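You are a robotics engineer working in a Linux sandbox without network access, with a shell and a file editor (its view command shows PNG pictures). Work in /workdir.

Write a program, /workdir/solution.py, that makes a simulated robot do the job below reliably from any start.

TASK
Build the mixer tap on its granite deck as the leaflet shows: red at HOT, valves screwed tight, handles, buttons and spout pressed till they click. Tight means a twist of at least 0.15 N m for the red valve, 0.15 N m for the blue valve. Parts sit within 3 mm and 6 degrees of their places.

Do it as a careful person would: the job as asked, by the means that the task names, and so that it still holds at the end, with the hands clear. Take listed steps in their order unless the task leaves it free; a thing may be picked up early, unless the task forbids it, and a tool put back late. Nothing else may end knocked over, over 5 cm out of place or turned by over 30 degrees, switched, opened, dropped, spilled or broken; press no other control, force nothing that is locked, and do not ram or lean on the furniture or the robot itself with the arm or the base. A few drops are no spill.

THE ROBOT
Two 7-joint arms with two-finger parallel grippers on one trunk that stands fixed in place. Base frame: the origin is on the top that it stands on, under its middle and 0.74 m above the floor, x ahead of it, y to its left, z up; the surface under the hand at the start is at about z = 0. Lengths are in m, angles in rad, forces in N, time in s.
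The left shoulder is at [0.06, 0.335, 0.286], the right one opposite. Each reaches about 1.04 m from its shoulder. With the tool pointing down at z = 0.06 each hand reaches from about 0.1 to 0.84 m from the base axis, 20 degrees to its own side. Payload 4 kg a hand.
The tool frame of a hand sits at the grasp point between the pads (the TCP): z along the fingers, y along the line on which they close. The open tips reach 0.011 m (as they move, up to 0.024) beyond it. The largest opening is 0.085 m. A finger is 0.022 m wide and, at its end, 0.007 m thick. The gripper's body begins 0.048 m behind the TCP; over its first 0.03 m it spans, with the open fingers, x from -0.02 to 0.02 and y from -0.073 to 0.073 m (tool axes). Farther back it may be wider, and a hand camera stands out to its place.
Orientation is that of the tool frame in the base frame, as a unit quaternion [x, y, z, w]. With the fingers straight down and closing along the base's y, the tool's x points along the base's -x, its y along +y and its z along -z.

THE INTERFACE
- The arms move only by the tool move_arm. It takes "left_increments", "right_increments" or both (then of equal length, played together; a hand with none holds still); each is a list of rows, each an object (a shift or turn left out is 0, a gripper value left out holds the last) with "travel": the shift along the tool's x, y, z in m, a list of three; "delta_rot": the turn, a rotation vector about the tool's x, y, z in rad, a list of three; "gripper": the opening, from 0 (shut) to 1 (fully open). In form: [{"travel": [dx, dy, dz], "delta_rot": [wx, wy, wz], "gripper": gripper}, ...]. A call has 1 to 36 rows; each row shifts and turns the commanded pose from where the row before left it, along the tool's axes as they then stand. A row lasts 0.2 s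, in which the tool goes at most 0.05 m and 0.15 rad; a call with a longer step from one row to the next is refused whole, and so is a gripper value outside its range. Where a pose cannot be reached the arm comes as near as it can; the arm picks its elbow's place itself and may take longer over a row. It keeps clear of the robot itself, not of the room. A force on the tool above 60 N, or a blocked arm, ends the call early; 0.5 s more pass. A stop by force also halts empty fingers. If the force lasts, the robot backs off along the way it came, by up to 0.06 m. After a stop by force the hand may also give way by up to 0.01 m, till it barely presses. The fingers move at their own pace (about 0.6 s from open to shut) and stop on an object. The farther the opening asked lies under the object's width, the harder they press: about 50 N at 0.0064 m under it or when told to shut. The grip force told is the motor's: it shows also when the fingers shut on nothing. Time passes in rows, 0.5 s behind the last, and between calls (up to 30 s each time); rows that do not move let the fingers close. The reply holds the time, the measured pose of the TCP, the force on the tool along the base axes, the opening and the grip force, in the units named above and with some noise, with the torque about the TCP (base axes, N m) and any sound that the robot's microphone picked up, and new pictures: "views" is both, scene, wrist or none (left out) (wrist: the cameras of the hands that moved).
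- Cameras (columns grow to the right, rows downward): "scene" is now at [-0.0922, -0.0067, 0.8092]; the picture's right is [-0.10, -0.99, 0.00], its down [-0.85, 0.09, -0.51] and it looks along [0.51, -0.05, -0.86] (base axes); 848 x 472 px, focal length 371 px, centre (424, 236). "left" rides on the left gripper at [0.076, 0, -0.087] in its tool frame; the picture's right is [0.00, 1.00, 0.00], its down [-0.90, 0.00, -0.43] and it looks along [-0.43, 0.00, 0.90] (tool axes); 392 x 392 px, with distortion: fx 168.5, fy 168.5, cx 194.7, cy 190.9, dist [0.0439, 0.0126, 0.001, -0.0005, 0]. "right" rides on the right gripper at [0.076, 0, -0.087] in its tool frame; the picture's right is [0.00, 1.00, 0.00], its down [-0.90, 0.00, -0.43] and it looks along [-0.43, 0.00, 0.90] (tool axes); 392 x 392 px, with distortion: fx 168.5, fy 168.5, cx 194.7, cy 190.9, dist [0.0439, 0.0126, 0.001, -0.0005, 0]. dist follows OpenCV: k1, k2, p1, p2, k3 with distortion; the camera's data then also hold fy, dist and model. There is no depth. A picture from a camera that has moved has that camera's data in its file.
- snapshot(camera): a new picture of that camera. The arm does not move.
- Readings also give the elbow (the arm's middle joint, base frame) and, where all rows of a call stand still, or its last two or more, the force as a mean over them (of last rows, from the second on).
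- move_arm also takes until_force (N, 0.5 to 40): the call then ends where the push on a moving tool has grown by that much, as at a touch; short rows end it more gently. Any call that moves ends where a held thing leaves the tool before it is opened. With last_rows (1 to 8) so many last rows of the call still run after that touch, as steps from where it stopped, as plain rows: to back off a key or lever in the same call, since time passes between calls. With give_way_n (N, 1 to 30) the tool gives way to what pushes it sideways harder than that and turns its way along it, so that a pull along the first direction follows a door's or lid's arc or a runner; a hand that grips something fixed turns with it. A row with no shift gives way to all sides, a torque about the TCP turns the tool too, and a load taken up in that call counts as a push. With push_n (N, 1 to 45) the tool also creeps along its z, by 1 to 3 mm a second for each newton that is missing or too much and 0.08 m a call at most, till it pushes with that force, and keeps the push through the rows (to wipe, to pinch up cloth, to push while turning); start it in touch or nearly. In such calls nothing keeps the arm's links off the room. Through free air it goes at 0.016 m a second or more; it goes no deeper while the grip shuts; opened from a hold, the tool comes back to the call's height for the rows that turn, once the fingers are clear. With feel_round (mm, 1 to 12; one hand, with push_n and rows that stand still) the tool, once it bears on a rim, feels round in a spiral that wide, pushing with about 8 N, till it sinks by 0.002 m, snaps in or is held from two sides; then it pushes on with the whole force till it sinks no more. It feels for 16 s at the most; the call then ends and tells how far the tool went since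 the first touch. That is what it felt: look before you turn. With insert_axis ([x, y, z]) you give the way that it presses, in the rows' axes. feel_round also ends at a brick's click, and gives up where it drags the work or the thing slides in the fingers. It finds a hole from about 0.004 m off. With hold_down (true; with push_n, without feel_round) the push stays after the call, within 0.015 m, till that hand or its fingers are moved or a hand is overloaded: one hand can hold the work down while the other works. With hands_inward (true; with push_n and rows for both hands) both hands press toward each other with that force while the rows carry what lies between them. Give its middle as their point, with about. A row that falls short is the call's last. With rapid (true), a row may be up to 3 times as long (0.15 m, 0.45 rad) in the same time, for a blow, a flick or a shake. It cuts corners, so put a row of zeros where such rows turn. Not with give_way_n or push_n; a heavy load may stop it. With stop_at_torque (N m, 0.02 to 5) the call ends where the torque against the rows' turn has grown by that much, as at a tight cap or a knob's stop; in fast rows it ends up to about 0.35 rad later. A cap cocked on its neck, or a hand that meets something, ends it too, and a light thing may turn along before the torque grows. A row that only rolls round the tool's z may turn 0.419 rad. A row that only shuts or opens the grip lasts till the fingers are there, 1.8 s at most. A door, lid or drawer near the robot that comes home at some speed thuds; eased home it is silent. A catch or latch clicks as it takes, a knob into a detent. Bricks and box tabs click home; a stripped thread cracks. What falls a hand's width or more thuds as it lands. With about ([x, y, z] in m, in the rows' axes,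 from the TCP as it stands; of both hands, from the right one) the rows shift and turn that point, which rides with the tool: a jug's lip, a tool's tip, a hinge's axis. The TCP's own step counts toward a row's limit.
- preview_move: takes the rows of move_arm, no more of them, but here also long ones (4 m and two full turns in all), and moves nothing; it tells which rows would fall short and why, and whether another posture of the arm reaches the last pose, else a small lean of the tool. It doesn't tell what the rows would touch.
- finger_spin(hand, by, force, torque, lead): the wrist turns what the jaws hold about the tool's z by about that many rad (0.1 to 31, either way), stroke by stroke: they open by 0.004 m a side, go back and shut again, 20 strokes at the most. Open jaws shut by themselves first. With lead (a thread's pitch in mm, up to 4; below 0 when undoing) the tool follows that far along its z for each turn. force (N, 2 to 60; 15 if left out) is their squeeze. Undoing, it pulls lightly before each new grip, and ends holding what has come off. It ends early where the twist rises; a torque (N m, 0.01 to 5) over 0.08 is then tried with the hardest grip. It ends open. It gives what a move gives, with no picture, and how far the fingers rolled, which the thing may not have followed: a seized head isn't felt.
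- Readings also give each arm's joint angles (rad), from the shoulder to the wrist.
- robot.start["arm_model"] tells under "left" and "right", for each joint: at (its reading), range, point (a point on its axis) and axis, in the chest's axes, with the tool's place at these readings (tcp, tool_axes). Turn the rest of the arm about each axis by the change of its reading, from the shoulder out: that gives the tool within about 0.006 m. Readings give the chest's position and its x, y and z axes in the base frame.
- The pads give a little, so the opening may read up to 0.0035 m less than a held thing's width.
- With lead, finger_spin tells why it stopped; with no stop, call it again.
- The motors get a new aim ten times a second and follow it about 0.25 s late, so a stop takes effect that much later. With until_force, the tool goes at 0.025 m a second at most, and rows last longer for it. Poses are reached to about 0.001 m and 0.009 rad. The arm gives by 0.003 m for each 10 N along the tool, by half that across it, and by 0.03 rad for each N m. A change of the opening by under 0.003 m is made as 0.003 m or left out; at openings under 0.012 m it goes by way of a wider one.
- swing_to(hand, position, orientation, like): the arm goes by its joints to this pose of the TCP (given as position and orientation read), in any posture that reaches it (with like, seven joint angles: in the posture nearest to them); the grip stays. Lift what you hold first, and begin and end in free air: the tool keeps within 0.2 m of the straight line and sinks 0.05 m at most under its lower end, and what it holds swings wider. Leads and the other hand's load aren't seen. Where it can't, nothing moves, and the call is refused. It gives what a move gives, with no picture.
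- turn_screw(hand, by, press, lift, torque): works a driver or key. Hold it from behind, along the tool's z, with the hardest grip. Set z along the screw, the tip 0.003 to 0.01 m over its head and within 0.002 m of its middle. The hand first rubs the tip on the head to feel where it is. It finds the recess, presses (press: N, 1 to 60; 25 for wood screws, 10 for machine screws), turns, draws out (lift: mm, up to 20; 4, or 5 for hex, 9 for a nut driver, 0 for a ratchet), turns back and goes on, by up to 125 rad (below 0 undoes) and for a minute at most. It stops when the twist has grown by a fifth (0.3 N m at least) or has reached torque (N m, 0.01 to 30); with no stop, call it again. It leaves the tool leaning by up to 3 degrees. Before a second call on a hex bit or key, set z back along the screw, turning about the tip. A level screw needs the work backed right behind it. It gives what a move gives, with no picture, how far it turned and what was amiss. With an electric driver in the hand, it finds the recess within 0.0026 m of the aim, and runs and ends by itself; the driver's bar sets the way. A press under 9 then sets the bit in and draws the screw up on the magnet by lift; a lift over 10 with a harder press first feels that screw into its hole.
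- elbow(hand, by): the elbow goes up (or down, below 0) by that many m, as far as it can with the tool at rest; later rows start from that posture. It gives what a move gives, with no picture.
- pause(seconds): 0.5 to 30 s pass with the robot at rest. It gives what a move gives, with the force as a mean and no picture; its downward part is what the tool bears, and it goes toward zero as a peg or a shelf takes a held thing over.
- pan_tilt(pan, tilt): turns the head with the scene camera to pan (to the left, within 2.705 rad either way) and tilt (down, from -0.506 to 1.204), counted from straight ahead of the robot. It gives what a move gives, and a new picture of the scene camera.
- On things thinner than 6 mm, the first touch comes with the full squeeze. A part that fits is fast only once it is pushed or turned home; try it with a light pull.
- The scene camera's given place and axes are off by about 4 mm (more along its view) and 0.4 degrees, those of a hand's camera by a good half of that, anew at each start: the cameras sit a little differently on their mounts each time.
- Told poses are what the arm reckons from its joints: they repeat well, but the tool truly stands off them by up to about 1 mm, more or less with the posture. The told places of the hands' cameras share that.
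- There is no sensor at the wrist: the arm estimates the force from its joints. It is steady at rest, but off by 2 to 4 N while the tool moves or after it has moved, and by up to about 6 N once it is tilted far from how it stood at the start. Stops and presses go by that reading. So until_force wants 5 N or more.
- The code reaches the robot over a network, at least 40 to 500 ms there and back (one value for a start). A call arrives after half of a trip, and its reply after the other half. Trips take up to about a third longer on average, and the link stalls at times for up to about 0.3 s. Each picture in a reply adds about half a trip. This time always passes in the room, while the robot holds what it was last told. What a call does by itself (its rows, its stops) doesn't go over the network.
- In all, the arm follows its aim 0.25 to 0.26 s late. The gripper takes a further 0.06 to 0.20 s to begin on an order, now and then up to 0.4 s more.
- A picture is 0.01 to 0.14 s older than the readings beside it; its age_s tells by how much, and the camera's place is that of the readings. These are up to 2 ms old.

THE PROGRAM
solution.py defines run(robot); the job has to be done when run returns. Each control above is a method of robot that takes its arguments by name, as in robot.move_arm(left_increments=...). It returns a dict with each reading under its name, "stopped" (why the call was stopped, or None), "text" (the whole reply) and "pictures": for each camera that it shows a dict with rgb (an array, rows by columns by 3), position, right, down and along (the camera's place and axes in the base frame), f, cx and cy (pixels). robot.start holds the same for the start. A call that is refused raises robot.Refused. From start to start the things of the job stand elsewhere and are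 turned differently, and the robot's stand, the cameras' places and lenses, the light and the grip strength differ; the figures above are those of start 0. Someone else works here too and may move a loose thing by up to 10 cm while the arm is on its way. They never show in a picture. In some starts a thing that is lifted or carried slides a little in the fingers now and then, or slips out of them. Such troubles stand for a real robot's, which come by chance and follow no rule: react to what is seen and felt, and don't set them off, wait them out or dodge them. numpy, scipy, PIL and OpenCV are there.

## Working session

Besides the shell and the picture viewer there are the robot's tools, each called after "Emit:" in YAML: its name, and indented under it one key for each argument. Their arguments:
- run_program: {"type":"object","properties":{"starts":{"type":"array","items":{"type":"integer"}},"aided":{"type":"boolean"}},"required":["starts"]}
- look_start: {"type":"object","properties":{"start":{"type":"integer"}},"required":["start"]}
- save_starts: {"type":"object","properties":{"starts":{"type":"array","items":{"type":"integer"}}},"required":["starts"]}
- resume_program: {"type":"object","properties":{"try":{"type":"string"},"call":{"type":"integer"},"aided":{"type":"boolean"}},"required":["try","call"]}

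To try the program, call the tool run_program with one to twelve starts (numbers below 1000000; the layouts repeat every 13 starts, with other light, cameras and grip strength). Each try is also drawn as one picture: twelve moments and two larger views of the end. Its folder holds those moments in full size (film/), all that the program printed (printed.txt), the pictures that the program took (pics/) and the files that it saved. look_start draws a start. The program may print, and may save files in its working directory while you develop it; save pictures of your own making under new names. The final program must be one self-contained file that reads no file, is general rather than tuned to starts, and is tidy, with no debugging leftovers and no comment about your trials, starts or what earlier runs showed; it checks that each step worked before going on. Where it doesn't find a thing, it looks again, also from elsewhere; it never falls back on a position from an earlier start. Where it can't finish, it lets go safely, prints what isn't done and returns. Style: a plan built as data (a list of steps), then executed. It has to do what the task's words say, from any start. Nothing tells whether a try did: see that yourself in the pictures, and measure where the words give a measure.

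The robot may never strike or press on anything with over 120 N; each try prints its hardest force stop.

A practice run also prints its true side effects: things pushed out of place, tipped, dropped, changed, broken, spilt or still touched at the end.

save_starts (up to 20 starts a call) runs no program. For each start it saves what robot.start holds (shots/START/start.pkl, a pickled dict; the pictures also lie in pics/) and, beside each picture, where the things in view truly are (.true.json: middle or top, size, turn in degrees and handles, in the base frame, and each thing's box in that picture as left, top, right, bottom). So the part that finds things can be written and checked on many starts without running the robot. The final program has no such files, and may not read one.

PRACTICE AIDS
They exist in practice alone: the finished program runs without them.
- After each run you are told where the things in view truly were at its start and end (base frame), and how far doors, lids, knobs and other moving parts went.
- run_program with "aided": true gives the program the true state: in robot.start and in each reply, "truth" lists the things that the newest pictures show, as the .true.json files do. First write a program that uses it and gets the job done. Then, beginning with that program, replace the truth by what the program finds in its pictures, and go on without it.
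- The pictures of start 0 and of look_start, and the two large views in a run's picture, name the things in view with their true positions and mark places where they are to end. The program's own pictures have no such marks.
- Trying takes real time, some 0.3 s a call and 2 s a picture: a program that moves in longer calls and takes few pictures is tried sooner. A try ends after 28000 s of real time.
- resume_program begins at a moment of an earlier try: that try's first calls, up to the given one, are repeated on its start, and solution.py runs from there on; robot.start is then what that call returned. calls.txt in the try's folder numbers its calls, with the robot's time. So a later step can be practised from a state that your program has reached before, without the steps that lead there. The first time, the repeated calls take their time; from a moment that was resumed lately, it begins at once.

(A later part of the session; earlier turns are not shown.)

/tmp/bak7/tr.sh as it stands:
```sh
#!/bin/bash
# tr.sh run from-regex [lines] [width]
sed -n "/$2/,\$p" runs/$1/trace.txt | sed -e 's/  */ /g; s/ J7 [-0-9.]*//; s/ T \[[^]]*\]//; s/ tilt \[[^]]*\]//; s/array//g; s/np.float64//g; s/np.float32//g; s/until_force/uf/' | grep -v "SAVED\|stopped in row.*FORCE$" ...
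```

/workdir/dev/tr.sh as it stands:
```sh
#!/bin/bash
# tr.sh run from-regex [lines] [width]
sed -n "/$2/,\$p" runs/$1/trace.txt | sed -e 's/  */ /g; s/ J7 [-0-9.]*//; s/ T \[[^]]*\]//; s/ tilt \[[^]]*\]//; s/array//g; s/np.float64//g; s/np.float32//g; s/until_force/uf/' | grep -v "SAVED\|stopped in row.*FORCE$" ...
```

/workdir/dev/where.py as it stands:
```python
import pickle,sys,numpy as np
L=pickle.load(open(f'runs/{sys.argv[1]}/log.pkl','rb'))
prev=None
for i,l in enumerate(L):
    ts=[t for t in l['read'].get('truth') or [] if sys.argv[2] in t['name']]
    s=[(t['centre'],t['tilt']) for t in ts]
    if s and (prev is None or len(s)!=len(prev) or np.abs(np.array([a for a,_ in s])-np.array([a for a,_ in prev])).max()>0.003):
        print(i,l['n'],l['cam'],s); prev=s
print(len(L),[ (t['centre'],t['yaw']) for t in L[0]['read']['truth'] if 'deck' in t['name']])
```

```bash
cd /workdir; python3 dev/where.py 039_start92 collar; python3 dev/where.py 039_start92 plate; python3 dev/where.py 039_start92 "red valve"; dev/tr.sh 039_start92 "===== cover" 62 140 | sed -n '10,62p' | grep -v "85.0.*pic"
```

```text
0 5 scene [([0.589, -0.366, 0.024], 0)]
26 73 right [([0.647, -0.402, 0.024], 0)]
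113 [([0.441, -0.174, 0.062], 134.0)]
0 5 scene [([0.712, -0.401, 0.022], 0)]
19 48 right [([0.549, -0.296, 0.067], 27)]
26 73 right [([0.441, -0.173, 0.137], 1)]
27 94 right [([0.441, -0.174, 0.078], 0)]
113 [([0.441, -0.174, 0.062], 134.0)]
0 5 scene [([0.683, -0.33, 0.04], 0)]
26 73 right [([0.743, -0.36, 0.04], 0)]
39 131 right [([0.74, -0.316, 0.024], 80)]
113 [([0.441, -0.174, 0.062], 134.0)]
44 89.4 R 1 [0.0] [ 711.7 -401.3 38.5] yaw -126.4 F [1.6, -0.7, 1.1] w 0.056 38.6 
45 90.5 R 2 [ 711.9 -401.3 68.1] yaw -126.4 F [1.6, -1.0, -2.9] w 0.056 38.7 
46 93.9 R 14 [62.0] [ 491.7 -218.2 161. ] yaw 151.3 F [2.1, -0.5, -0.4] w 0.0624 0.1 
47 95.2 R 1 [0.0] [ 492.1 -217.4 160.8] yaw 151.4 F [1.3, -0.7, -0.6] w 0.0 29.5 
dropped 11
48 96.0 R 1 [ 492.1 -217.4 160.8] yaw 151.4 F [1.2, -0.6, -0.5] w 0.0 29.7 pic19 
49 97.4 R 1 [72.0] [ 492.1 -217.4 160.8] yaw 151.4 F [1.3, -0.6, -0.6] w 0.072 0.2 
50 98.9 R 5 [ 492.3 -217.6 211. ] yaw 151.4 F [0.6, -0.3, -0.8] w 0.072 0.1 pic20 
deck [ 0.1 -0.2 -0.8] r[-0. 0. 1.3]
seen 0.31
51 100.0 R 2 [34.0] [ 441. -174. 159.4] yaw 151.8 F [2.1, -0.8, -0.1] w 0.0341 0.1 
52 101.8 R 6 {'uf': 12} [ 440.7 -174.3 131.1] yaw 151.8 F [0.3, -0.8, 0.7] w 0.0341 0.0 
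53 102.5 R 1 [34.0] [ 440.7 -174.3 131. ] yaw 151.8 F [0.2, -0.9, 0.6] w 0.0341 0.1 
54 105.1 R 10 {'uf': 6} [ 442. -175. 102.2] yaw 151.8 F [1.3, -0.1, 0.9] w 0.0341 0.0 
touched -4.1
55 106.6 R 5 {'uf': 8} [ 442.6 -174.7 96.3] yaw 151.6 F [1.8, -1.1, 7.6] w 0.0345 0.3 
pressed -10.0
56 107.4 R 1 [34.0] [ 440.3 -174.8 127.5] yaw 151.2 F [1.1, -0.5, -1.3] w 0.0341 0.1 
57 108.5 R 3 [ 441.8 -175.1 160.1] yaw 151.2 F [0.1, 0.6, -1.6] w 0.0341 0.1 
SETBACK it is not in its place
slanted [0.5 0.5 0.5 0.5 0.5 0.5 0.5 0.5]
plan right cost 0.61 lean -0.38 0.0 to tilt 0 [ 441.3 -174.6 72.2] room 2.1
A [ 0.1 -0.5 0.4] r[-10.7 1.1 1.2] 0.56
67 128.1 R 3 [72.0] [ 554.3 -300.7 99. ] yaw 163.9 F [1.3, -0.9, -1.3] w 0.0724 0.0 pic25 
B [ 0.2 0.4 -0.2] r[-0.7 0.1 -0.6] 0.81 AB [ 0.2 0.3 -0. ] r[-3.2 6.2 -0.6] 0.68
truth TRUE [0.1 0.4 0.6] yaw 1 tilt 27
68 129.3 R 3 {'uf': 10} [ 554.4 -301.4 85.9] yaw 163.9 F [2.6, 0.4, -0.8] w 0.0724 0.1 
69 130.0 R 1 [ 554.3 -301.6 81.1] yaw 163.9 F [1.7, -1.1, -0.1] w 0.0724 0.0 
70 131.7 R 1 [0.0] [ 554.4 -301.9 80.8] yaw 163.9 F [1.7, -1.8, -0.8] w 0.056 38.9 
71 136.0 R 19 {'uf': 15} [ 618.4 -367.3 92.6] yaw 164.2 F [-3.1, 1.3, -2.3] w 0.056 39.2 
72 137.0 R 2 [ 619.2 -367.5 123.2] yaw 163.9 F [2.1, 0.2, -3.6] w 0.056 38.8 
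73 139.9 R 11 [ 441.7 -173.5 152.8] yaw 134.3 F [1.8, -1.5, -2.7] w 0.056 38.7 pic26 
deck [-0.1 -0. -0.2] r[ 0. -0. 0.5]
74 141.0 R 2 [ 441.8 -174.9 146.1] yaw 134.3 F [-0.4, -0.6, -2.2] w 0.056 38.7 
75 141.8 R 1 [ 440.7 -175. 145.1] yaw 134.3 F [-0.1, -0.5, -2.0] w 0.056 38.6 
76 143.5 R 6 {'uf': 6} [ 441.4 -174.9 123. ] yaw 134.3 F [1.3, -1.3, -1.3] w 0.056 38.4 
77 151.3 R 36 [ 441.9 -175. 119.8] yaw 133.9 F [-0.9, -2.3, 7.7] w 0.056 38.0 
78 152.3 R 8 {'uf': 6} [ 441.8 -175.1 119.7] yaw 134.0 F [0.9, -1.3, -3.2] w 0.056 38.7 
foot 25.9
79 154.1 R 6 [ 441. -174.6 146.8] yaw 134.0 F [1.1, -0.6, -3.9] w 0.056 38.7 
80 154.8 R 1 [ 442.8 -174.7 143.9] yaw 134.0 F [0.4, 0.0, -1.4] w 0.056 38.8 
81 155.9 R 6 {'uf': 6} [ 442.4 -174.8 143.9] yaw 134.0 F [1.0, 0.0, -1.7] w 0.056 38.6 
foot 50.1
82 156.6 R 1 [ 441.4 -173.6 145.6] yaw 134.0 F [1.8, -0.2, -2.2] w 0.056 38.8 
83 157.4 R 1 [ 440. -173.7 144.7] yaw 134.0 F [1.9, 0.0, -1.9] w 0.056 38.4 
84 158.5 R 6 {'uf': 6} [ 440. -174.6 144.1] yaw 134.0 F [1.3, -0.3, -2.8] w 0.056 38.4 
foot 50.3
85 159.2 R 1 [ 441.9 -174.7 145.3] yaw 134.5 F [0.0, -0.7, -3.1] w 0.056 38.2 
86 160.0 R 1 [ 441.9 -175.5 145.2] yaw 134.5 F [0.5, -0.6, -2.6] w 0.056 38.6 
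```

```bash
cd /workdir; ls dev; wc -l dev/c*.py; cat dev/mk.sh dev/final.sh; ls -d try* runs* */ | head -30
```

```text
bak4
bak5
bak6
bak7
bak8
base.py
c1_vision.py
c1b_scene.py
c2_parts.py
c2b_stray.py
c3_hand.py
c4_job.py
c4_job_old.py
c9_run.py
cal0.py
cases.pkl
crop.py
crop2.py
decks.pkl
e1.py
e2.py
e3.py
e4.py
e5.py
ed1.py
ed2.py
final.sh
geo.py
geo2.py
geo3.py
heads.pkl
lib.py
mk.sh
mkcases.py
mkstud.py
notes.py
odd.py
off.py
old_stray.py
p1.py
p2.py
p3.py
p4.py
rec.sh
show.py
spy.py
st1.py
stud.pkl
stud_res.pkl
sub.py
t_57.py
t_57b.py
t_59.py
t_70.py
t_72.py
t_79.py
t_arm.py
t_bm.py
t_c.py
t_c2.py
t_c5.py
t_cal.py
t_dk.py
t_dk2.py
t_dk3.py
t_find.py
t_flip.py
t_flip2.py
t_fs.py
t_fs2.py
t_ls.py
t_m.py
t_moved.py
t_ns.py
t_nut.py
t_ov.py
t_pf.py
t_rg.py
t_rg2.py
t_rt.py
t_scene.py
t_slips.py
t_so.py
t_sp2.py
t_sp3.py
t_spout.py
t_st.py
t_st2.py
t_stray.py
t_stray2.py
t_top.py
t_w.py
t_watch.py
t_watch2.py
t_watch3.py
tr.sh
where.py
x1.py
x2.py
x3.py
x4.py
x5.py
x6.py
x7.py
x7s.py
   497 dev/c1_vision.py
    66 dev/c1b_scene.py
   197 dev/c2_parts.py
   234 dev/c2b_stray.py
   227 dev/c3_hand.py
   900 dev/c4_job.py
   405 dev/c4_job_old.py
   107 dev/c9_run.py
    69 dev/cal0.py
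    17 dev/crop.py
    16 dev/crop2.py
  2735 total
#!/bin/bash
# mk.sh until
cd /workdir; cat dev/c1_vision.py dev/c2_parts.py dev/c1b_scene.py dev/c2b_stray.py dev/c3_hand.py dev/c4_job.py dev/spy.py dev/c9_run.py $2 > solution.py; echo "UNTIL = ${1:-16}" >> solution.py; python3 -c "import solution"
#!/bin/bash
# builds the clean solution.py
cd /workdir; cat dev/c1_vision.py dev/c2_parts.py dev/c1b_scene.py dev/c2b_stray.py dev/c3_hand.py dev/c4_job.py | grep -v '^ *note(' > solution.py; python3 -c "import solution"
dev/
pics/
runs
runs/
shots/
start0/
state/
v/ls: cannot access 'try*': No such file or directory
```

```bash
cd /workdir; cat dev/c1_vision.py
```

```text
import itertools
from contextlib import suppress
from dataclasses import dataclass

import cv2
import numpy as np
from scipy.ndimage import distance_transform_edt, gaussian_filter1d
from scipy.optimize import least_squares
from scipy.signal import fftconvolve
from scipy.spatial.transform import Rotation

# ----------------------------------------------------------------------------------------------
# Poses: 4 x 4 matrices, lengths in m
# ----------------------------------------------------------------------------------------------

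UP = np.array([0.0, 0.0, 1.0])
DOWNWARD = np.diag([-1.0, 1.0, -1.0, 1.0])


def pose(position=(0, 0, 0), turn=(0, 0, 0)):
    matrix = np.eye(4)
    matrix[:3, :3] = Rotation.from_rotvec(turn).as_matrix()
    matrix[:3, 3] = position
    return matrix


def upright(position, yaw=0.0):
    return pose(position, yaw * UP)


def tool_down(position, yaw):
    """The tool with its fingers down and its camera looking along the heading `yaw`."""
    return upright(position, yaw) @ DOWNWARD


def shifted(frame, shift):
    return pose(shift) @ frame


def raised_to(frame, z):
    return shifted(frame, (z - frame[2, 3]) * UP)


def carry(frame, points):
    return np.asarray(points) @ frame[:3, :3].T + frame[:3, 3]


def turn_of(frame):
    return Rotation.from_matrix(frame[:3, :3]).as_rotvec()


def yaw_of(frame):
    return np.arctan2(-frame[0, 1], frame[1, 1])


def tilt_of(frame):
    return np.arccos(np.clip(frame[2, 2], -1, 1))


def top_heading(frame):
    """The heading toward which a frame's z is tilted."""
    return np.arctan2(frame[1, 2], frame[0, 2])


def wrap(angle, period=2 * np.pi):
    return (angle + period / 2) % period - period / 2


def heading(angle):
    return np.stack([np.cos(angle), np.sin(angle), 0 * angle], -1)


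def unit(vectors):
    return vectors / np.maximum(norm(vectors, axis=-1, keepdims=True), 1e-12)


inverse = np.linalg.inv
norm = np.linalg.norm

# ----------------------------------------------------------------------------------------------
# Pictures
# ----------------------------------------------------------------------------------------------

GREY = np.array([1, 1, 1]) / 3
BRASS = np.array([0.45, 0.25, -0.8])
RED = np.array([1.0, -1.0, 0.0])
BLUE = np.array([-1.0, 0.0, 1.0])
CLEAR_BELOW = 0.12  # the gripper shows farther than this under the optical axis of a hand's camera


def camera_frame(picture):
    frame = pose(picture["position"])
    axes = np.stack([picture["right"], picture["down"], picture["along"]], 1)
    frame[:3, :3] = Rotation.from_matrix(axes).as_matrix()
    return frame


class View:
    """A picture, the pose of its camera and, for a hand's camera, that of the tool."""

    def __init__(self, picture, frame, tool=None, clear_below=CLEAR_BELOW):
        self.picture, self.frame, self.tool, self.clear_below = picture, frame, tool, clear_below
        self.eye = frame[:3, 3]
        self.rgb = np.asarray(picture["rgb"], np.float32)

    def with_mount(self, mount):
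        return View(self.picture, self.tool @ mount, self.tool)

    def moved(self, change):
        return View(self.picture, change @ self.frame, change @ self.tool)

    def whole(self):
        """The view with what lies between and beside the fingers."""
        return View(self.picture, self.frame, self.tool, 0.7)

    def project(self, points):
        lens = self.picture
        local = (points - self.eye) @ self.frame[:3, :3]
        depth = np.maximum(local[..., 2], 1e-3)
        x, y = local[..., 0] / depth, local[..., 1] / depth
        k1, k2, p1, p2, k3 = lens.get("dist", np.zeros(5))
        r2 = np.minimum(x * x + y * y, 4.0)
        gain = 1 + r2 * (k1 + r2 * (k2 + r2 * k3))
        across = x * gain + 2 * p1 * x * y + p2 * (r2 + 2 * x * x)
        down = y * gain + p1 * (r2 + 2 * y * y) + 2 * p2 * x * y
        return np.stack([lens["f"] * across + lens["cx"], lens.get("fy", lens["f"]) * down + lens["cy"]], -1)

    def sample(self, points):
        """The colours at a 2-d array of points, and whether each point is in sight."""
        pixels = self.project(points).astype(np.float32)
        column, row = pixels[..., 0], pixels[..., 1]
        rows, columns = self.rgb.shape[:2]
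        if self.tool is not None:
            rows = min(rows, self.picture["cy"] + self.clear_below * self.picture["f"])
        seen = (column > 2) & (column < columns - 3) & (row > 2) & (row < rows - 3)
        return cv2.remap(self.rgb, column, row, cv2.INTER_CUBIC, borderMode=cv2.BORDER_REPLICATE), seen


def grid(frame, half_x, half_y, step):
    """Points on the x-y plane of a frame; rows run along x."""
    xs, ys = (step * np.arange(-round(half / step), round(half / step) + 1) for half in (half_x, half_y))
    x, y = np.meshgrid(xs, ys, indexing="ij")
    return carry(frame, np.stack([x, y, 0 * x], -1))


def blur(image, sigma):
    return cv2.GaussianBlur(image, (0, 0), sigma)


def ramp(values, low, high):
    return np.clip((values - low) / (high - low), 0, 1).astype(np.float32)


# ----------------------------------------------------------------------------------------------
# Fitting a shape's edges to pictures
# ----------------------------------------------------------------------------------------------

@dataclass
class Edge:
    """Points of an edge in the part's frame and the way across it.

    Where a wall of height `wall` hangs under the edge and faces the camera, the wall's foot is what is seen.
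    `tint` is the mix of colours that rises across the edge; without it any change of colour counts.
    """
    points: np.ndarray
    across: np.ndarray
    tint: np.ndarray = None
    wall: float = 0.0

    def seen_from(self, eye):
        """The points, the way across, and the normals of the planes of sight through the edge."""
        facing = np.sum(self.across * (eye - self.points), -1, keepdims=True) > 0
        points = self.points - facing * self.wall * UP
        normals = np.cross(np.cross(self.across, UP), points - eye)
        return points, self.across, normals / np.sum(normals * self.across, -1, keepdims=True)


@dataclass
class Tube:
    """Points on the middle line of a tube; its two outlines are what is seen."""
    points: np.ndarray
    radius: float
    tint: np.ndarray = None

    def seen_from(self, eye):
        along = unit(np.gradient(self.points, axis=0))
        side = np.cross(along, eye - self.points)
        lift = self.radius / norm(side, axis=-1, keepdims=True)
        side = unit(side)
        toward, side = np.cross(side, along) * lift, side * np.sqrt(np.maximum(1 - lift ** 2, 0))
        across = np.concatenate([toward + side, toward - side], -2)
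        return np.vstack([self.points] * 2) + self.radius * across, across, across


class Gleam(Tube):
    """A chrome tube that lies level in its x-z plane. Its flanks mirror the bench, so the band between them is seen."""

    def seen_from(self, eye):
        up = np.sign(eye * (0, 1, 0))
        side = np.cross(unit(np.gradient(self.points, axis=0)), up)
        sight = eye - self.points
        slant = np.arctan2(*(np.sum(sight * way, -1, keepdims=True) for way in (side, up)))
        rims = [np.cos(slant / 2 + turn) * up + np.sin(slant / 2 + turn) * side for turn in (np.pi / 4, -np.pi / 4)]
        across = np.cos(slant) * side - np.sin(slant) * up
        across = np.concatenate([across, -across], -2)
        return np.vstack([self.points] * 2) + self.radius * np.concatenate(rims, -2), across, across


@dataclass
class Balls:
    middles: np.ndarray
    radius: float
    tint = None

    def seen_from(self, eye):
        sight = unit(eye.ravel() - self.middles)
        side = unit(np.cross(sight, UP))
        across = np.vstack([x * side + y * np.cross(sight, side) for x, y, _ in heading(np.arange(16) * np.pi / 8)])
        return np.tile(self.middles, (16, 1)) + self.radius * across, across, across


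class Turned:
    """The creases and outlines of a shape turned on a lathe, as far as it doesn't hide them itself."""
    tint = None

    def __init__(self, *profile):
        """The profile is a line of (radius, z), in mm, that runs up the outside."""
        solid = cv2.fillPoly(np.zeros((240, 110), np.uint8), [np.int32(np.multiply(profile, 4))], 1)
        self.solid = cv2.erode(solid, np.ones((3, 3)))
        profile = np.divide(profile, 1000)
        self.points = np.vstack([circle(radius, z).points for radius, z in profile if radius])
        self.walls = np.array([(radius, z) for (radius, low), (upper, high) in zip(profile, profile[1:])
                               if radius == upper for z in np.arange(low + 0.001, high, 0.0015)])

    def seen_from(self, eye):
        eye, (radii, heights) = eye.ravel(), np.vstack([self.walls] * 2).T
        aside = np.arccos(np.minimum(radii / norm(eye[:2]), 1)) * np.repeat((1, -1), len(self.walls))
        outlines = heading(np.arctan2(eye[1], eye[0]) + aside) * radii[:, None] + np.outer(heights, UP)
        points = np.vstack([self.points, outlines])
        along = np.vstack([np.cross(UP, self.points), 0 * outlines + UP])
        rays = points[:, None] + unit(eye - points)[:, None] * np.geomspace(0.0015, 0.05, 24)[:, None]
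        cells = np.float32([norm(rays[..., :2], axis=2), rays[..., 2]]) * 4000
        in_sight = ~cv2.remap(self.solid, *cells, cv2.INTER_NEAREST).any(1)
        across = unit(np.cross(along, eye - points))[in_sight]
        return points[in_sight], across, across


def circle(radius, z=0.0, tint=None, wall=0.0, y=0.0):
    across = heading(np.linspace(0, 2 * np.pi, 48, endpoint=False))
    return Edge(across * radius + (0, y, z), across, tint, wall)


def repeated(points, across, count):
    """An edge made of `count` copies of a piece, turned evenly about z."""
    turns = [upright((0, 0, 0), 2 * np.pi * i / count) for i in range(count)]
    return Edge(*(np.vstack([carry(turn, piece) for turn in turns]) for piece in (points, across)))


def measure_edge(view, frame, edge, reach):
    """How far the strongest change in the picture lies across an edge of a part at `frame`.

    Gives those gaps, how they follow a small move of the frame, and the number of points in sight.
    """
    points, across, normals = edge.seen_from(carry(inverse(frame), view.eye))
    step = 1e-4
    offsets = step * np.arange(-round(reach / step) - 6, round(reach / step) + 7)
    colours, seen = view.sample(carry(frame, points[:, None] + across[:, None] * offsets[:, None]))
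    slope = gaussian_filter1d(colours, 3, axis=1, order=1, mode="nearest")[:, 6:-6] * 10
    strength = norm(slope, axis=2) / np.sqrt(3) if edge.tint is None else np.maximum(slope @ edge.tint, 0)
    best, seen = strength.argmax(1), seen.all(1)
    found = seen & (best > 0) & (best < strength.shape[1] - 1) & (strength.max(1) > 2.0)
    return offsets[6:-6][best[found]], np.hstack([normals, np.cross(points, normals)])[found], seen.sum()


@dataclass
class Fit:
    frame: np.ndarray
    support: float  # share of the edges' points in sight that lie on an edge in the pictures
    sigma: np.ndarray


def fit_edges(views, frame, edges, spread, reaches=(0.002, 0.0012, 0.0008)):
    """Move `frame` so that the edges lie on those in the views.

    `spread` is how far off it may be: x, y, z and the turns about them, in its own axes.
    """
    spread = np.maximum(np.asarray(spread, float), 1e-7)
    spread = np.concatenate([spread, np.full(len(edges), 2e-4)])  # blur makes each edge seem to swell
    state = np.zeros(len(spread))
    for reach in reaches:
        for _ in range(2):
            current = frame @ pose(state[:3], state[3:6])
            slopes, gaps, total = [np.zeros((0, len(spread)))], [np.zeros(0)], 0
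            for view in views:
                for index, edge in enumerate(edges):
                    gap, slope, in_sight = measure_edge(view, current, edge, reach)
                    total += in_sight
                    swell = np.zeros((len(gap), len(edges)))
                    swell[:, index] = 1
                    slopes.append(np.hstack([slope, swell]))
                    gaps.append(gap - state[6 + index])
            slope, gap = np.vstack(slopes), np.concatenate(gaps)
            change = np.zeros(len(spread))
            for scale in (reach, reach / 2, 3e-4, 2.5e-4, 2.5e-4):
                weight = 1 / (1 + ((gap - slope @ change) / scale) ** 2) / 6e-4 ** 2
                normal = slope.T @ (slope * weight[:, None]) + np.diag(spread ** -2)
                change = np.linalg.solve(normal, slope.T @ (gap * weight) - state / spread ** 2)
            state += change
    support = np.sum(abs(gap - slope @ change) < 4e-4) / max(total, 30)
    return Fit(frame @ pose(state[:3], state[3:6]), support, np.sqrt(np.diag(inverse(normal)))[:6])


def ring_scores(views, frame, half, edges, step=0.00075):
    """Places on the x-y plane of `frame`, and how well level edges fit the views there (up to 1)."""
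    scores = 0
    for edge in edges:
        points = grid(shifted(frame, edge.points[0, 2] * UP), *half, step)
        fields, sights = zip(*(edge_field(view, points, edge.tint) for view in views))
        field = np.sum(fields, 0) / np.maximum(np.sum(sights, 0), min(len(views), 1.5))
        cells = np.round(edge.points[:, :2] / step).astype(int)
        size = abs(cells).max()
        kernel = np.zeros((2 * size + 1, 2 * size + 1), complex)
        np.add.at(kernel, tuple((size - cells).T), (edge.across @ (1, -1j, 0)) ** (2 if edge.tint is None else 1))
        scores = scores + fftconvolve(field, kernel, "same").real / len(cells) / len(edges)
    return grid(frame, *half, step), scores


def edge_scores(views, frames, edge, slack):
    """For each of a stack of frames: how clearly the views show an edge there, within `slack` (up to 1)."""
    turns, places = frames[:, :3, :3], frames[:, None, :3, 3]
    total = count = 0
    for view in views:
        eyes = (view.eye - places) @ turns
        points, across, _ = edge.seen_from(eyes)
        along = unit(np.cross(across, eyes - points))
        around = [(points + slack * way) @ turns.transpose(0, 2, 1) + places for way in (across, along, -across, -along)]
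        colours, seen = map(np.array, zip(*map(view.sample, around)))
        shades, seen = np.sqrt(np.maximum(colours, 0)), seen.all(0)
        over, beside = np.mean((shades[:2] - shades[2:]) ** 2, -1)
        total += np.sum(seen * (over - beside) / (over + beside + 0.3), 1)
        count += seen.sum(1)
    return total / np.maximum(count, min(len(views), 2) * seen.shape[1])


def best_turn(views, frame, edge, period, slack=0.0012):
    """The frame turned about its z so that the edge fits the views best, and how well it does."""
    yaws = np.arange(0, period, slack / norm(edge.points[:, :2], axis=1).max())
    frames = np.array([frame @ upright((0, 0, 0), yaw) for yaw in yaws])
    scores = edge_scores(views, frames, edge, slack)
    return frames[scores.argmax()], scores.max()


def edge_field(view, points, tint):
    """The way across the edges at a grid of points, as complex numbers that are long where an edge is clear."""
    colours, seen = view.sample(points)
    shades = blur(np.sqrt(np.maximum(colours, 0)), 0.8)
    if tint is None:
        slope = np.gradient(shades, axis=0) + 1j * np.gradient(shades, axis=1)
        return seen * np.mean(slope ** 2, 2) / (np.mean(abs(slope) ** 2, 2) + 0.1 ** 2), seen
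    slope = np.gradient(shades @ tint, axis=0) + 1j * np.gradient(shades @ tint, axis=1)
    return seen * slope / np.hypot(abs(slope), 0.15), seen


def peaks(points, scores, count, apart=0.012):
    """The best places, each with its score."""
    scores = scores.copy()
    for _ in range(count):
        best = np.unravel_index(scores.argmax(), scores.shape)
        yield points[best], scores[best]
        scores[norm(points - points[best], axis=-1) < apart] = -1


# ----------------------------------------------------------------------------------------------
# The deck. Its frame lies on the granite under the middle stub: x to the labels, y to COLD.
# ----------------------------------------------------------------------------------------------

DECK_TOP = 0.073
DECK_HALF = (0.08, 0.14)
SOCKETS = {"hot": -0.09, "middle": 0.0, "cold": 0.09}
OUTER_RIM, MIDDLE_RIM = 0.0265, 0.0495  # the sockets' heights
GRAIN_STEP = 0.0006


def grain(view, deck):
    """The granite's speckle as a view shows it, from above; NaN where it is out of sight."""
    colours, seen = view.sample(grid(deck, *DECK_HALF, GRAIN_STEP))
    grey = np.log(np.maximum(colours.mean(2), 0) + 10)
    return np.where(seen, blur(grey, 1.2) - blur(grey, 5), np.nan).astype(np.float32)


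def match_grain(one, other, reach, half=16, stride=18):
    """Pairs of points in the deck's frame at which two speckle pictures are alike."""
    pairs = []
    searched = np.pad(np.nan_to_num(other), reach)
    for row in range(half, one.shape[0] - half, stride):
        for column in range(half, one.shape[1] - half, stride):
            window = np.s_[row - half:row + half + 1, column - half:column + half + 1]
            if np.isnan(one[window]).any() or np.isnan(other[window]).any():
                continue
            around = searched[row - half:row + half + 2 * reach + 1, column - half:column + half + 2 * reach + 1]
            score = cv2.matchTemplate(around, one[window], cv2.TM_CCOEFF_NORMED)
            i, j = np.unravel_index(score.argmax(), score.shape)
            if score[i, j] > 0.7 and 0 < i < 2 * reach and 0 < j < 2 * reach:
                shift = (i - reach + vertex(*score[i - 1:i + 2, j]), j - reach + vertex(*score[i, j - 1:j + 2]))
                pairs.append([(row, column, 0), (row + shift[0], column + shift[1], 0)])
    middle = (one.shape[0] // 2, one.shape[1] // 2, 0)
    pairs = (np.reshape(pairs, (-1, 2, 3)) - middle) * GRAIN_STEP
    return pairs[:, 0], pairs[:, 1]


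def vertex(before, peak, after):
    return 0.5 * (before - after) / min(before - 2 * peak + after, -1e-9)


def on_level(eye, rays, z):
    return eye + rays * ((z - eye[2]) / rays[:, 2])[:, None]


def calibrate(views, mount, deck):
    """The camera's pose on the tool, and the deck's height, at which all views of the granite agree."""
    state = np.zeros(7)
    for reach in (16, 4, 3):
        level = shifted(deck, state[6] * UP)
        views = [view.with_mount(mount @ pose(state[:3], state[3:6])) for view in views]
        grains = [grain(view, level) for view in views]
        pairs = []
        for i, one in enumerate(views):
            for j, other in enumerate(views[:i]):
                here, there = match_grain(grains[i], grains[j], reach, stride=24)
                pairs.append([(view.tool, carry(inverse(view.frame) @ level, points))
                              for view, points in ((one, here), (other, there))])

        def misses(trial):
            camera = mount @ pose(trial[:3], trial[3:6])

            def hits(tool, rays):
                frame = tool @ camera
                return on_level(frame[:3, 3], rays @ frame[:3, :3].T, deck[2, 3] + trial[6])[:, :2]

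            return np.concatenate([(hits(*a) - hits(*b)).ravel() for a, b in pairs] + [trial * 0.02]) * 1000

        state = least_squares(misses, state, loss="soft_l1", f_scale=0.2, x_scale=1e-3).x
    left = abs(misses(state))
    if len(left) < 300 or np.median(left) > 0.4:
        return None
    return mount @ pose(state[:3], state[3:6]), shifted(deck, state[6] * UP)


def register(view, deck, speckle, within=0.006):
    """Where the deck stands in a view, from a guess that is about right; None if the speckle doesn't match."""
    for reach in (round(within / GRAIN_STEP), 3):
        known, seen = match_grain(speckle, grain(view, deck), reach)
        if len(known) < 8:
            return None
        eye = carry(inverse(deck), view.eye)

        def misses(trial):
            hits = on_level(eye, seen - eye, trial[2])
            return (carry(upright(trial[:3], trial[3]), known) - hits)[:, :2].ravel() * 1000

        start = np.append(np.median(seen - known, 0), 0)
        state = least_squares(misses, start, loss="cauchy", f_scale=0.25, x_scale=1e-3).x
        if np.sum(norm(misses(state).reshape(-1, 2), axis=1) < 0.6) < max(8, len(known) / 2):
            return None
        deck = deck @ upright(state[:3], state[3])
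    return deck


def mosaic(views, deck):
    layers = np.ma.masked_invalid([grain(view, deck) for view in views])
    return np.ma.median(layers, axis=0).filled(np.nan).astype(np.float32)


def socket_edges():
    sizes = [(0.0145, OUTER_RIM, y) if y else (0.0125, MIDDLE_RIM, y) for y in SOCKETS.values()]
    return [circle(radius, height, -BRASS, height, y) for radius, height, y in sizes]


def find_sockets(views, deck):
    """The deck's frame from the mouths of its outer sockets, looked for near where they should be."""
    mouths = []
    for y in (SOCKETS["hot"], SOCKETS["cold"]):
        rims = [circle(0.0145, OUTER_RIM, -BRASS), circle(0.009, OUTER_RIM, BRASS)]
        points, scores = ring_scores(views, deck @ pose((0, y, 0)), (0.045, 0.045), rims)
        mouths.append(next(peaks(points, scores, 1))[0])
    x, y, _ = mouths[1] - mouths[0]
    return upright(np.mean(mouths, 0), np.arctan2(-x, y))


def map_deck(views, deck):
    """The deck's frame, set on its brass sockets, and the granite's speckle in that frame."""
    deck = find_sockets(views, deck)
    speckle = mosaic(views, deck)
    found = [(view, register(view, deck, speckle)) for view in views]
    views = [view.moved(deck @ inverse(seen)) for view, seen in found if seen is not None]
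    fit = fit_edges(views, deck, socket_edges(), (0.003, 0.003, 0, 0, 0, 0.03), (0.003, 0.002, 0.0012))
    return fit, mosaic(views, fit.frame)
```

```bash
cd /workdir; cat dev/c2_parts.py dev/c1b_scene.py
```

```text
# ----------------------------------------------------------------------------------------------
# The parts. A part's frame lies in the middle of its foot, with z up.
# ----------------------------------------------------------------------------------------------

MAT_TOP = 0.009
LEVEL_WITHIN = 0.1  # the tilt up to which a part counts as standing
ARCH_RADIUS = 0.045
TUBE_RADIUS = 0.0105
SPOUT_LEAN = pose(turn=(0, 0.05, 0))  # its weight tips it so far in its stand
SPOUT_SPREAD = (0.008, 0.008, 0.001, 0.003, 0.005, 0.1)
SPIGOT = Tube(np.outer(np.linspace(0.003, 0.012, 16), UP), 0.0087, -BRASS)


@dataclass(eq=False)
class Kind:
    name: str
    bulk: list  # upright columns that contain it: x, y, top, radius
    stored: float  # height of its foot over the bench as it is laid out
    rings: list  # edges that look the same however it is turned
    width: float  # between the fingers
    tips: float  # height of the fingertips over its foot
    shoulder: tuple  # where the fingertips can press on it: their opening, and the height over its foot
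    marks: Edge = None  # the edge that tells how it is turned
    symmetry: int = 0  # in how many turns it looks the same; 0 for a round part
    grip_yaws: tuple = tuple(np.radians(np.arange(0, 360, 30)))  # the hand's headings on it
    tint: np.ndarray = None
    plain: float = 0.46  # the share of its edges that a close view shows at the least

    @property
    def edges(self):
        return self.rings + ([self.marks] if self.marks else [])

    @property
    def height(self):
        return max(column[2] for column in self.bulk)

    @property
    def feet(self):
        return np.multiply(self.bulk, (1, 1, 0, 1))

    @property
    def middle(self):
        return np.array([np.mean(self.bulk, 0)[0], 0, self.height / 2])


@dataclass(eq=False)
class Part:
    kind: Kind
    frame: np.ndarray
    score: float = 0.0
    refound: bool = False

    @property
    def middle(self):
        return carry(self.frame, self.kind.middle)

    @property
    def columns(self):
        columns = carry_columns(self.frame, self.kind.bulk)
        if tilt_of(self.frame) > LEVEL_WITHIN:
            columns = np.vstack([carry_columns(self.frame, self.kind.feet), columns])
            columns[:, 2] += columns[:, 3] * np.sin(tilt_of(self.frame))
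        return columns


def carry_columns(frame, columns):
    columns = np.array(columns)
    return np.column_stack([carry(frame, columns[:, :3]), columns[:, 3]])


def ring(name, height, radius, top_radii, width, tips):
    rims = [circle(size, height) for size in top_radii]
    return Kind(name, [(0, 0, height, radius)], MAT_TOP, rims, width, tips, (2 * top_radii[0] + 0.003, height))


def valve(name, tint):
    return Kind(name, [(0, 0, 0.028, 0.0142), (0, 0, 0.056, 0.004)], 0.012, [circle(0.0107, 0.028, -tint)],
                0.0265, 0.015, (0.012, 0.028), grip_yaws=tuple(np.radians(np.arange(30, 360, 60))), tint=tint)


def button(name, tint):
    rim = circle(0.0105, 0.014, -tint - GREY)
    return Kind(name, [(0, 0, 0.016, 0.011)], 0.0108, [rim], 0.022, 0.0085, (0, 0.0155), tint=tint, plain=0.3)


def plate():
    hole = circle(0.015, 0.01, y=SOCKETS["cold"])
    return Kind("cover plate", [(0, y, 0.01, 0.03) for y in np.linspace(-0.1, 0.1, 9)], 0.017, [circle(0.0131, 0.01)],
                0.056, 0.001, (0.034, 0.01), repeated(hole.points, hole.across, 2), 2, (np.pi / 2, -np.pi / 2))


def handle():
    across = heading(np.linspace(-2.2, 2.2, 13))
    knobs = repeated(across * 0.0055 + (0.0238, 0, 0.028), across, 4)
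    return Kind("cross handle", [(0, 0, 0.0335, 0.029)], MAT_TOP, [circle(0.006, 0.033), circle(0.0133, 0.033)],
                0.0365, 0.012, (0.013, 0.033), knobs, 4, tuple(np.radians([45, 135, 225, 315])), plain=0.38)


def spout():
    """Its x runs from the stem to the outlet."""
    bend = np.linspace(0, np.pi, 36)
    arch = np.stack([ARCH_RADIUS * (1 - np.cos(bend)), 0 * bend, 0.104 + ARCH_RADIUS * np.sin(bend)], 1)
    line = np.vstack([np.outer(np.arange(0.042, 0.103, 0.004), UP), arch])
    bulk = [(x, 0, z + TUBE_RADIUS, TUBE_RADIUS) for x, _, z in arch[::4]] + [(0, 0, 0.032, 0.02)]
    return Kind("spout", bulk, 0.012, [], 2 * TUBE_RADIUS, 0.095, (0.024, 0.029), Tube(line, TUBE_RADIUS), 1, (0, np.pi),
                plain=0.33)


PLATE, HANDLE, SPOUT = plate(), handle(), spout()
RED_VALVE, BLUE_VALVE = valve("red valve", RED), valve("blue valve", BLUE)
RED_BUTTON, BLUE_BUTTON = button("red button", RED), button("blue button", BLUE)
ROSETTE = ring("rosette", 0.01, 0.026, (0.0153, 0.0235), 0.052, 0.0015)
SHROUD = ring("shroud", 0.03, 0.0205, (0.0045, 0.0145), 0.041, 0.002)
SLEEVE = ring("sleeve", 0.016, 0.0075, (0.004, 0.0075), 0.015, 0.003)
COLLAR = ring("collar", 0.03, 0.021, (0.0132, 0.0197), 0.041, 0.012)
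BUSH = ring("bush", 0.01, 0.0185, (0.0134, 0.018), 0.0368, 0.0015)


def hue(views, frame, kind):
    """How much redder than blue (or the other way round, as its kind asks) the top of a coloured part is."""
    points = carry(frame, kind.rings[0].points * (0.7, 0.7, 1))[None]
    colours = np.vstack([colour[seen] for colour, seen in (view.whole().sample(points) for view in views)])
    warm = np.sum(colours[:, 0] - colours[:, 2]) / max(np.sum(colours) / 3, 1)
    return warm * np.sign(kind.tint[0])


def ring_guesses(views, area, half, kind):
    for point, score in peaks(*ring_scores(views, area, half, kind.rings), 6):
        frame = upright(point, yaw_of(area))
        if kind.marks:
            frame, marked = best_turn(views, frame, kind.marks, 2 * np.pi / kind.symmetry)
            score = (score + 2 * marked) / 2.2
        if kind.tint is None or hue(views, frame, kind) > 0:
            yield Part(kind, frame, score)


def spout_guesses(views, area, half):
    """Tries the spout's outline all over the area, turned about the crest of its arch, and the best one end for end."""
    views = [view.whole() for view in views]
    crests = grid(area, *np.subtract(half, 0.02), 0.005).reshape(-1, 3)
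    sketch = Tube(np.vstack([SPOUT.marks.points[1:16:2], SPOUT.marks.points[19::4]]), TUBE_RADIUS)
    guesses = []
    for yaw in np.radians(np.arange(0, 360, 10)):
        frames = np.tile(upright((0, 0, 0), yaw) @ SPOUT_LEAN, (len(crests), 1, 1))
        frames[:, :3, 3] = crests - ARCH_RADIUS * heading(yaw)
        scores = edge_scores(views, frames, sketch, 0.004)
        guesses += [(score, upright(foot, yaw) @ SPOUT_LEAN) for foot, score in peaks(frames[:, :3, 3], scores, 4)]

    def fitted(frame):
        frame = fit_edges(views, frame, SPOUT.edges, SPOUT_SPREAD, (0.005, 0.003, 0.0015, 0.001)).frame
        return Part(SPOUT, frame, 1.3 * edge_scores(views, frame[None], SPOUT.marks, 0.0015)[0])

    parts = [fitted(frame) for _, frame in sorted(guesses, key=lambda guess: -guess[0])[:30]]
    likeliest = max(parts, key=lambda part: part.score).frame
    return parts + [fitted(likeliest @ inverse(SPOUT_LEAN) @ upright((0.098, 0, 0), np.pi) @ SPOUT_LEAN)]


def brassy(view, points):
    colours, seen = view.sample(points)
    return seen * ramp((colours[..., 1] - colours[..., 2]) / (colours.sum(2) + 15), 0.1, 0.22)


def find_spigot(view, frame):
    """The foot of a spout that hangs at about `frame`, from a side view of its brass spigot; None if not seen."""
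    points = grid(frame @ pose((0, 0, 0.0065), (np.pi / 2, 0, 0)), 0.045, 0.035, 0.001)
    brass = brassy(view, points)
    middle, _ = next(peaks(points, blur(cv2.blur(brass, (17, 19)) - cv2.blur(brass, (25, 27)), 1), 1))
    guess = shifted(frame, middle - carry(frame, (0, 0, 0.0065)))
    fit = fit_edges([view], guess, [SPIGOT], (0.003, 0, 0, 0, 0, 0))
    return fit.frame[:3, 3] if fit.support > 0.5 else None


def guess_parts(views, area, half, kinds, levels=(None,)):
    """Parts that may stand in an area: as they are laid out, or with their feet at the given levels."""
    guesses = []
    for kind in dict.fromkeys(kinds):
        for level in levels:
            plane = raised_to(area, kind.stored if level is None else level)
            guesses += spout_guesses(views, plane, half) if kind is SPOUT else ring_guesses(views, plane, half, kind)
    return guesses


def choose_parts(guesses, wanted, known):
    """The best guesses for the wanted kinds (a list, with repeats) that stand clear of each other and the known."""
    wanted, found = list(wanted), []
    for guess in sorted(guesses, key=lambda part: -part.score):
        if guess.score > 0.55 and guess.kind in wanted and not any(overlap(guess, part) for part in known + found):
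            wanted.remove(guess.kind)
            found.append(guess)
    return found


def overlap(one, other):
    a, b = (part.columns[-1:] if part.kind is SPOUT else part.columns for part in (one, other))
    return (norm(a[:, None, :2] - b[:, :2], axis=2) < 0.8 * (a[:, None, 3] + b[:, 3])).any()


# ----------------------------------------------------------------------------------------------
# The deck and the mats in the head's picture
# ----------------------------------------------------------------------------------------------

BENCH = pose((0.45, 0, 0))
BENCH_HALF = (0.5, 0.75)
BENCH_STEP = 0.003
MAT_HALF = (0.15, 0.10)
ROOM_SHADE = np.float32([1.05, 1.02, 0.93])  # the mean colour of the room in white light


def from_above(view, z):
    points = grid(raised_to(BENCH, z), *BENCH_HALF, BENCH_STEP)
    colours, seen = view.sample(points)
    return points, np.maximum(colours, 0) * ROOM_SHADE * view.rgb.mean() / view.rgb.mean((0, 1)) + 5, seen


def box_mean(layer, yaw, middle, half):
    """For each place of a frame turned by `yaw`: the layer's mean over a box given in that frame."""
    size = norm(middle) + norm(half)
    local = grid(upright((0, 0, 0), -yaw), size, size, BENCH_STEP)[..., :2] - middle
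    box = (abs(local) <= half).all(2).astype(np.float32)
    return cv2.filter2D(layer, -1, box / box.sum(), borderType=cv2.BORDER_CONSTANT)


def best_frame(points, yaws, scores):
    turn, row, column = np.unravel_index(np.argmax(scores), np.shape(scores))
    return upright(points[row, column], yaws[turn]), scores[turn][row, column]


def find_deck(view):
    """Speckled grey stone with a red and a blue label along one side; None if there is none."""
    points, colours, seen = from_above(view, DECK_TOP)
    grey = colours.mean(2)
    shade = colours / grey[..., None]
    rough = blur(abs(np.log(grey) - blur(np.log(grey), 1.5)), 1.5)
    seen &= norm(points, axis=2) < 0.8
    stone = seen * ramp(rough, 0.03, 0.07) * ramp(blur(shade[..., 0] - shade[..., 2], 1.5), 0.35, 0.2)
    red, blue = seen * ramp(shade @ RED, 0.25, 0.6), seen * ramp(shade @ BLUE, 0.2, 0.5)
    yaws = np.radians(np.arange(0, 360, 3))
    scores = [box_mean(stone, yaw, (0, 0), DECK_HALF)
              * np.sqrt(np.maximum(box_mean(red, yaw, (0.066, SOCKETS["hot"]), (0.009, 0.022))
                                   * box_mean(blue, yaw, (0.066, SOCKETS["cold"]), (0.009, 0.022)), 0))
              for yaw in yaws]
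    deck, score = best_frame(points, yaws, scores)
    note("deck score", round(float(score), 2))
    return deck if score > 0.12 else None


def find_mats(view, deck):
    """The dark brown mats on the COLD and the HOT side of the deck; None unless both are seen."""
    points, colours, seen = from_above(view, MAT_TOP)
    grey = colours.mean(2)
    warm = (colours[..., 0] - colours[..., 2]) / grey
    local = carry(inverse(deck), points)
    near = seen & (abs(local[..., 0]) < 0.2) & (abs(local[..., 1]) < 0.45)
    wood = np.percentile(grey[near], 75)
    brown = seen * ramp(grey / wood, 0.9, 0.7) * ramp(blur(warm, 1) / np.percentile(warm[near], 75), 0.15, 0.4)
    yaws = yaw_of(deck) + np.radians(np.arange(-90, 90, 3))
    scores = np.array([box_mean(brown, yaw, (0, 0), MAT_HALF) - box_mean(brown, yaw, (0, 0), np.add(MAT_HALF, 0.03))
                       for yaw in yaws])
    sides = [(local[..., 1] * sign > 0.1) & (norm(local, axis=2) < 0.55) for sign in (1, -1)]
    found = [best_frame(points, yaws, scores * side) for side in sides]
    return [mat for mat, _ in found] if min(score for _, score in found) > 0.08 else None
```

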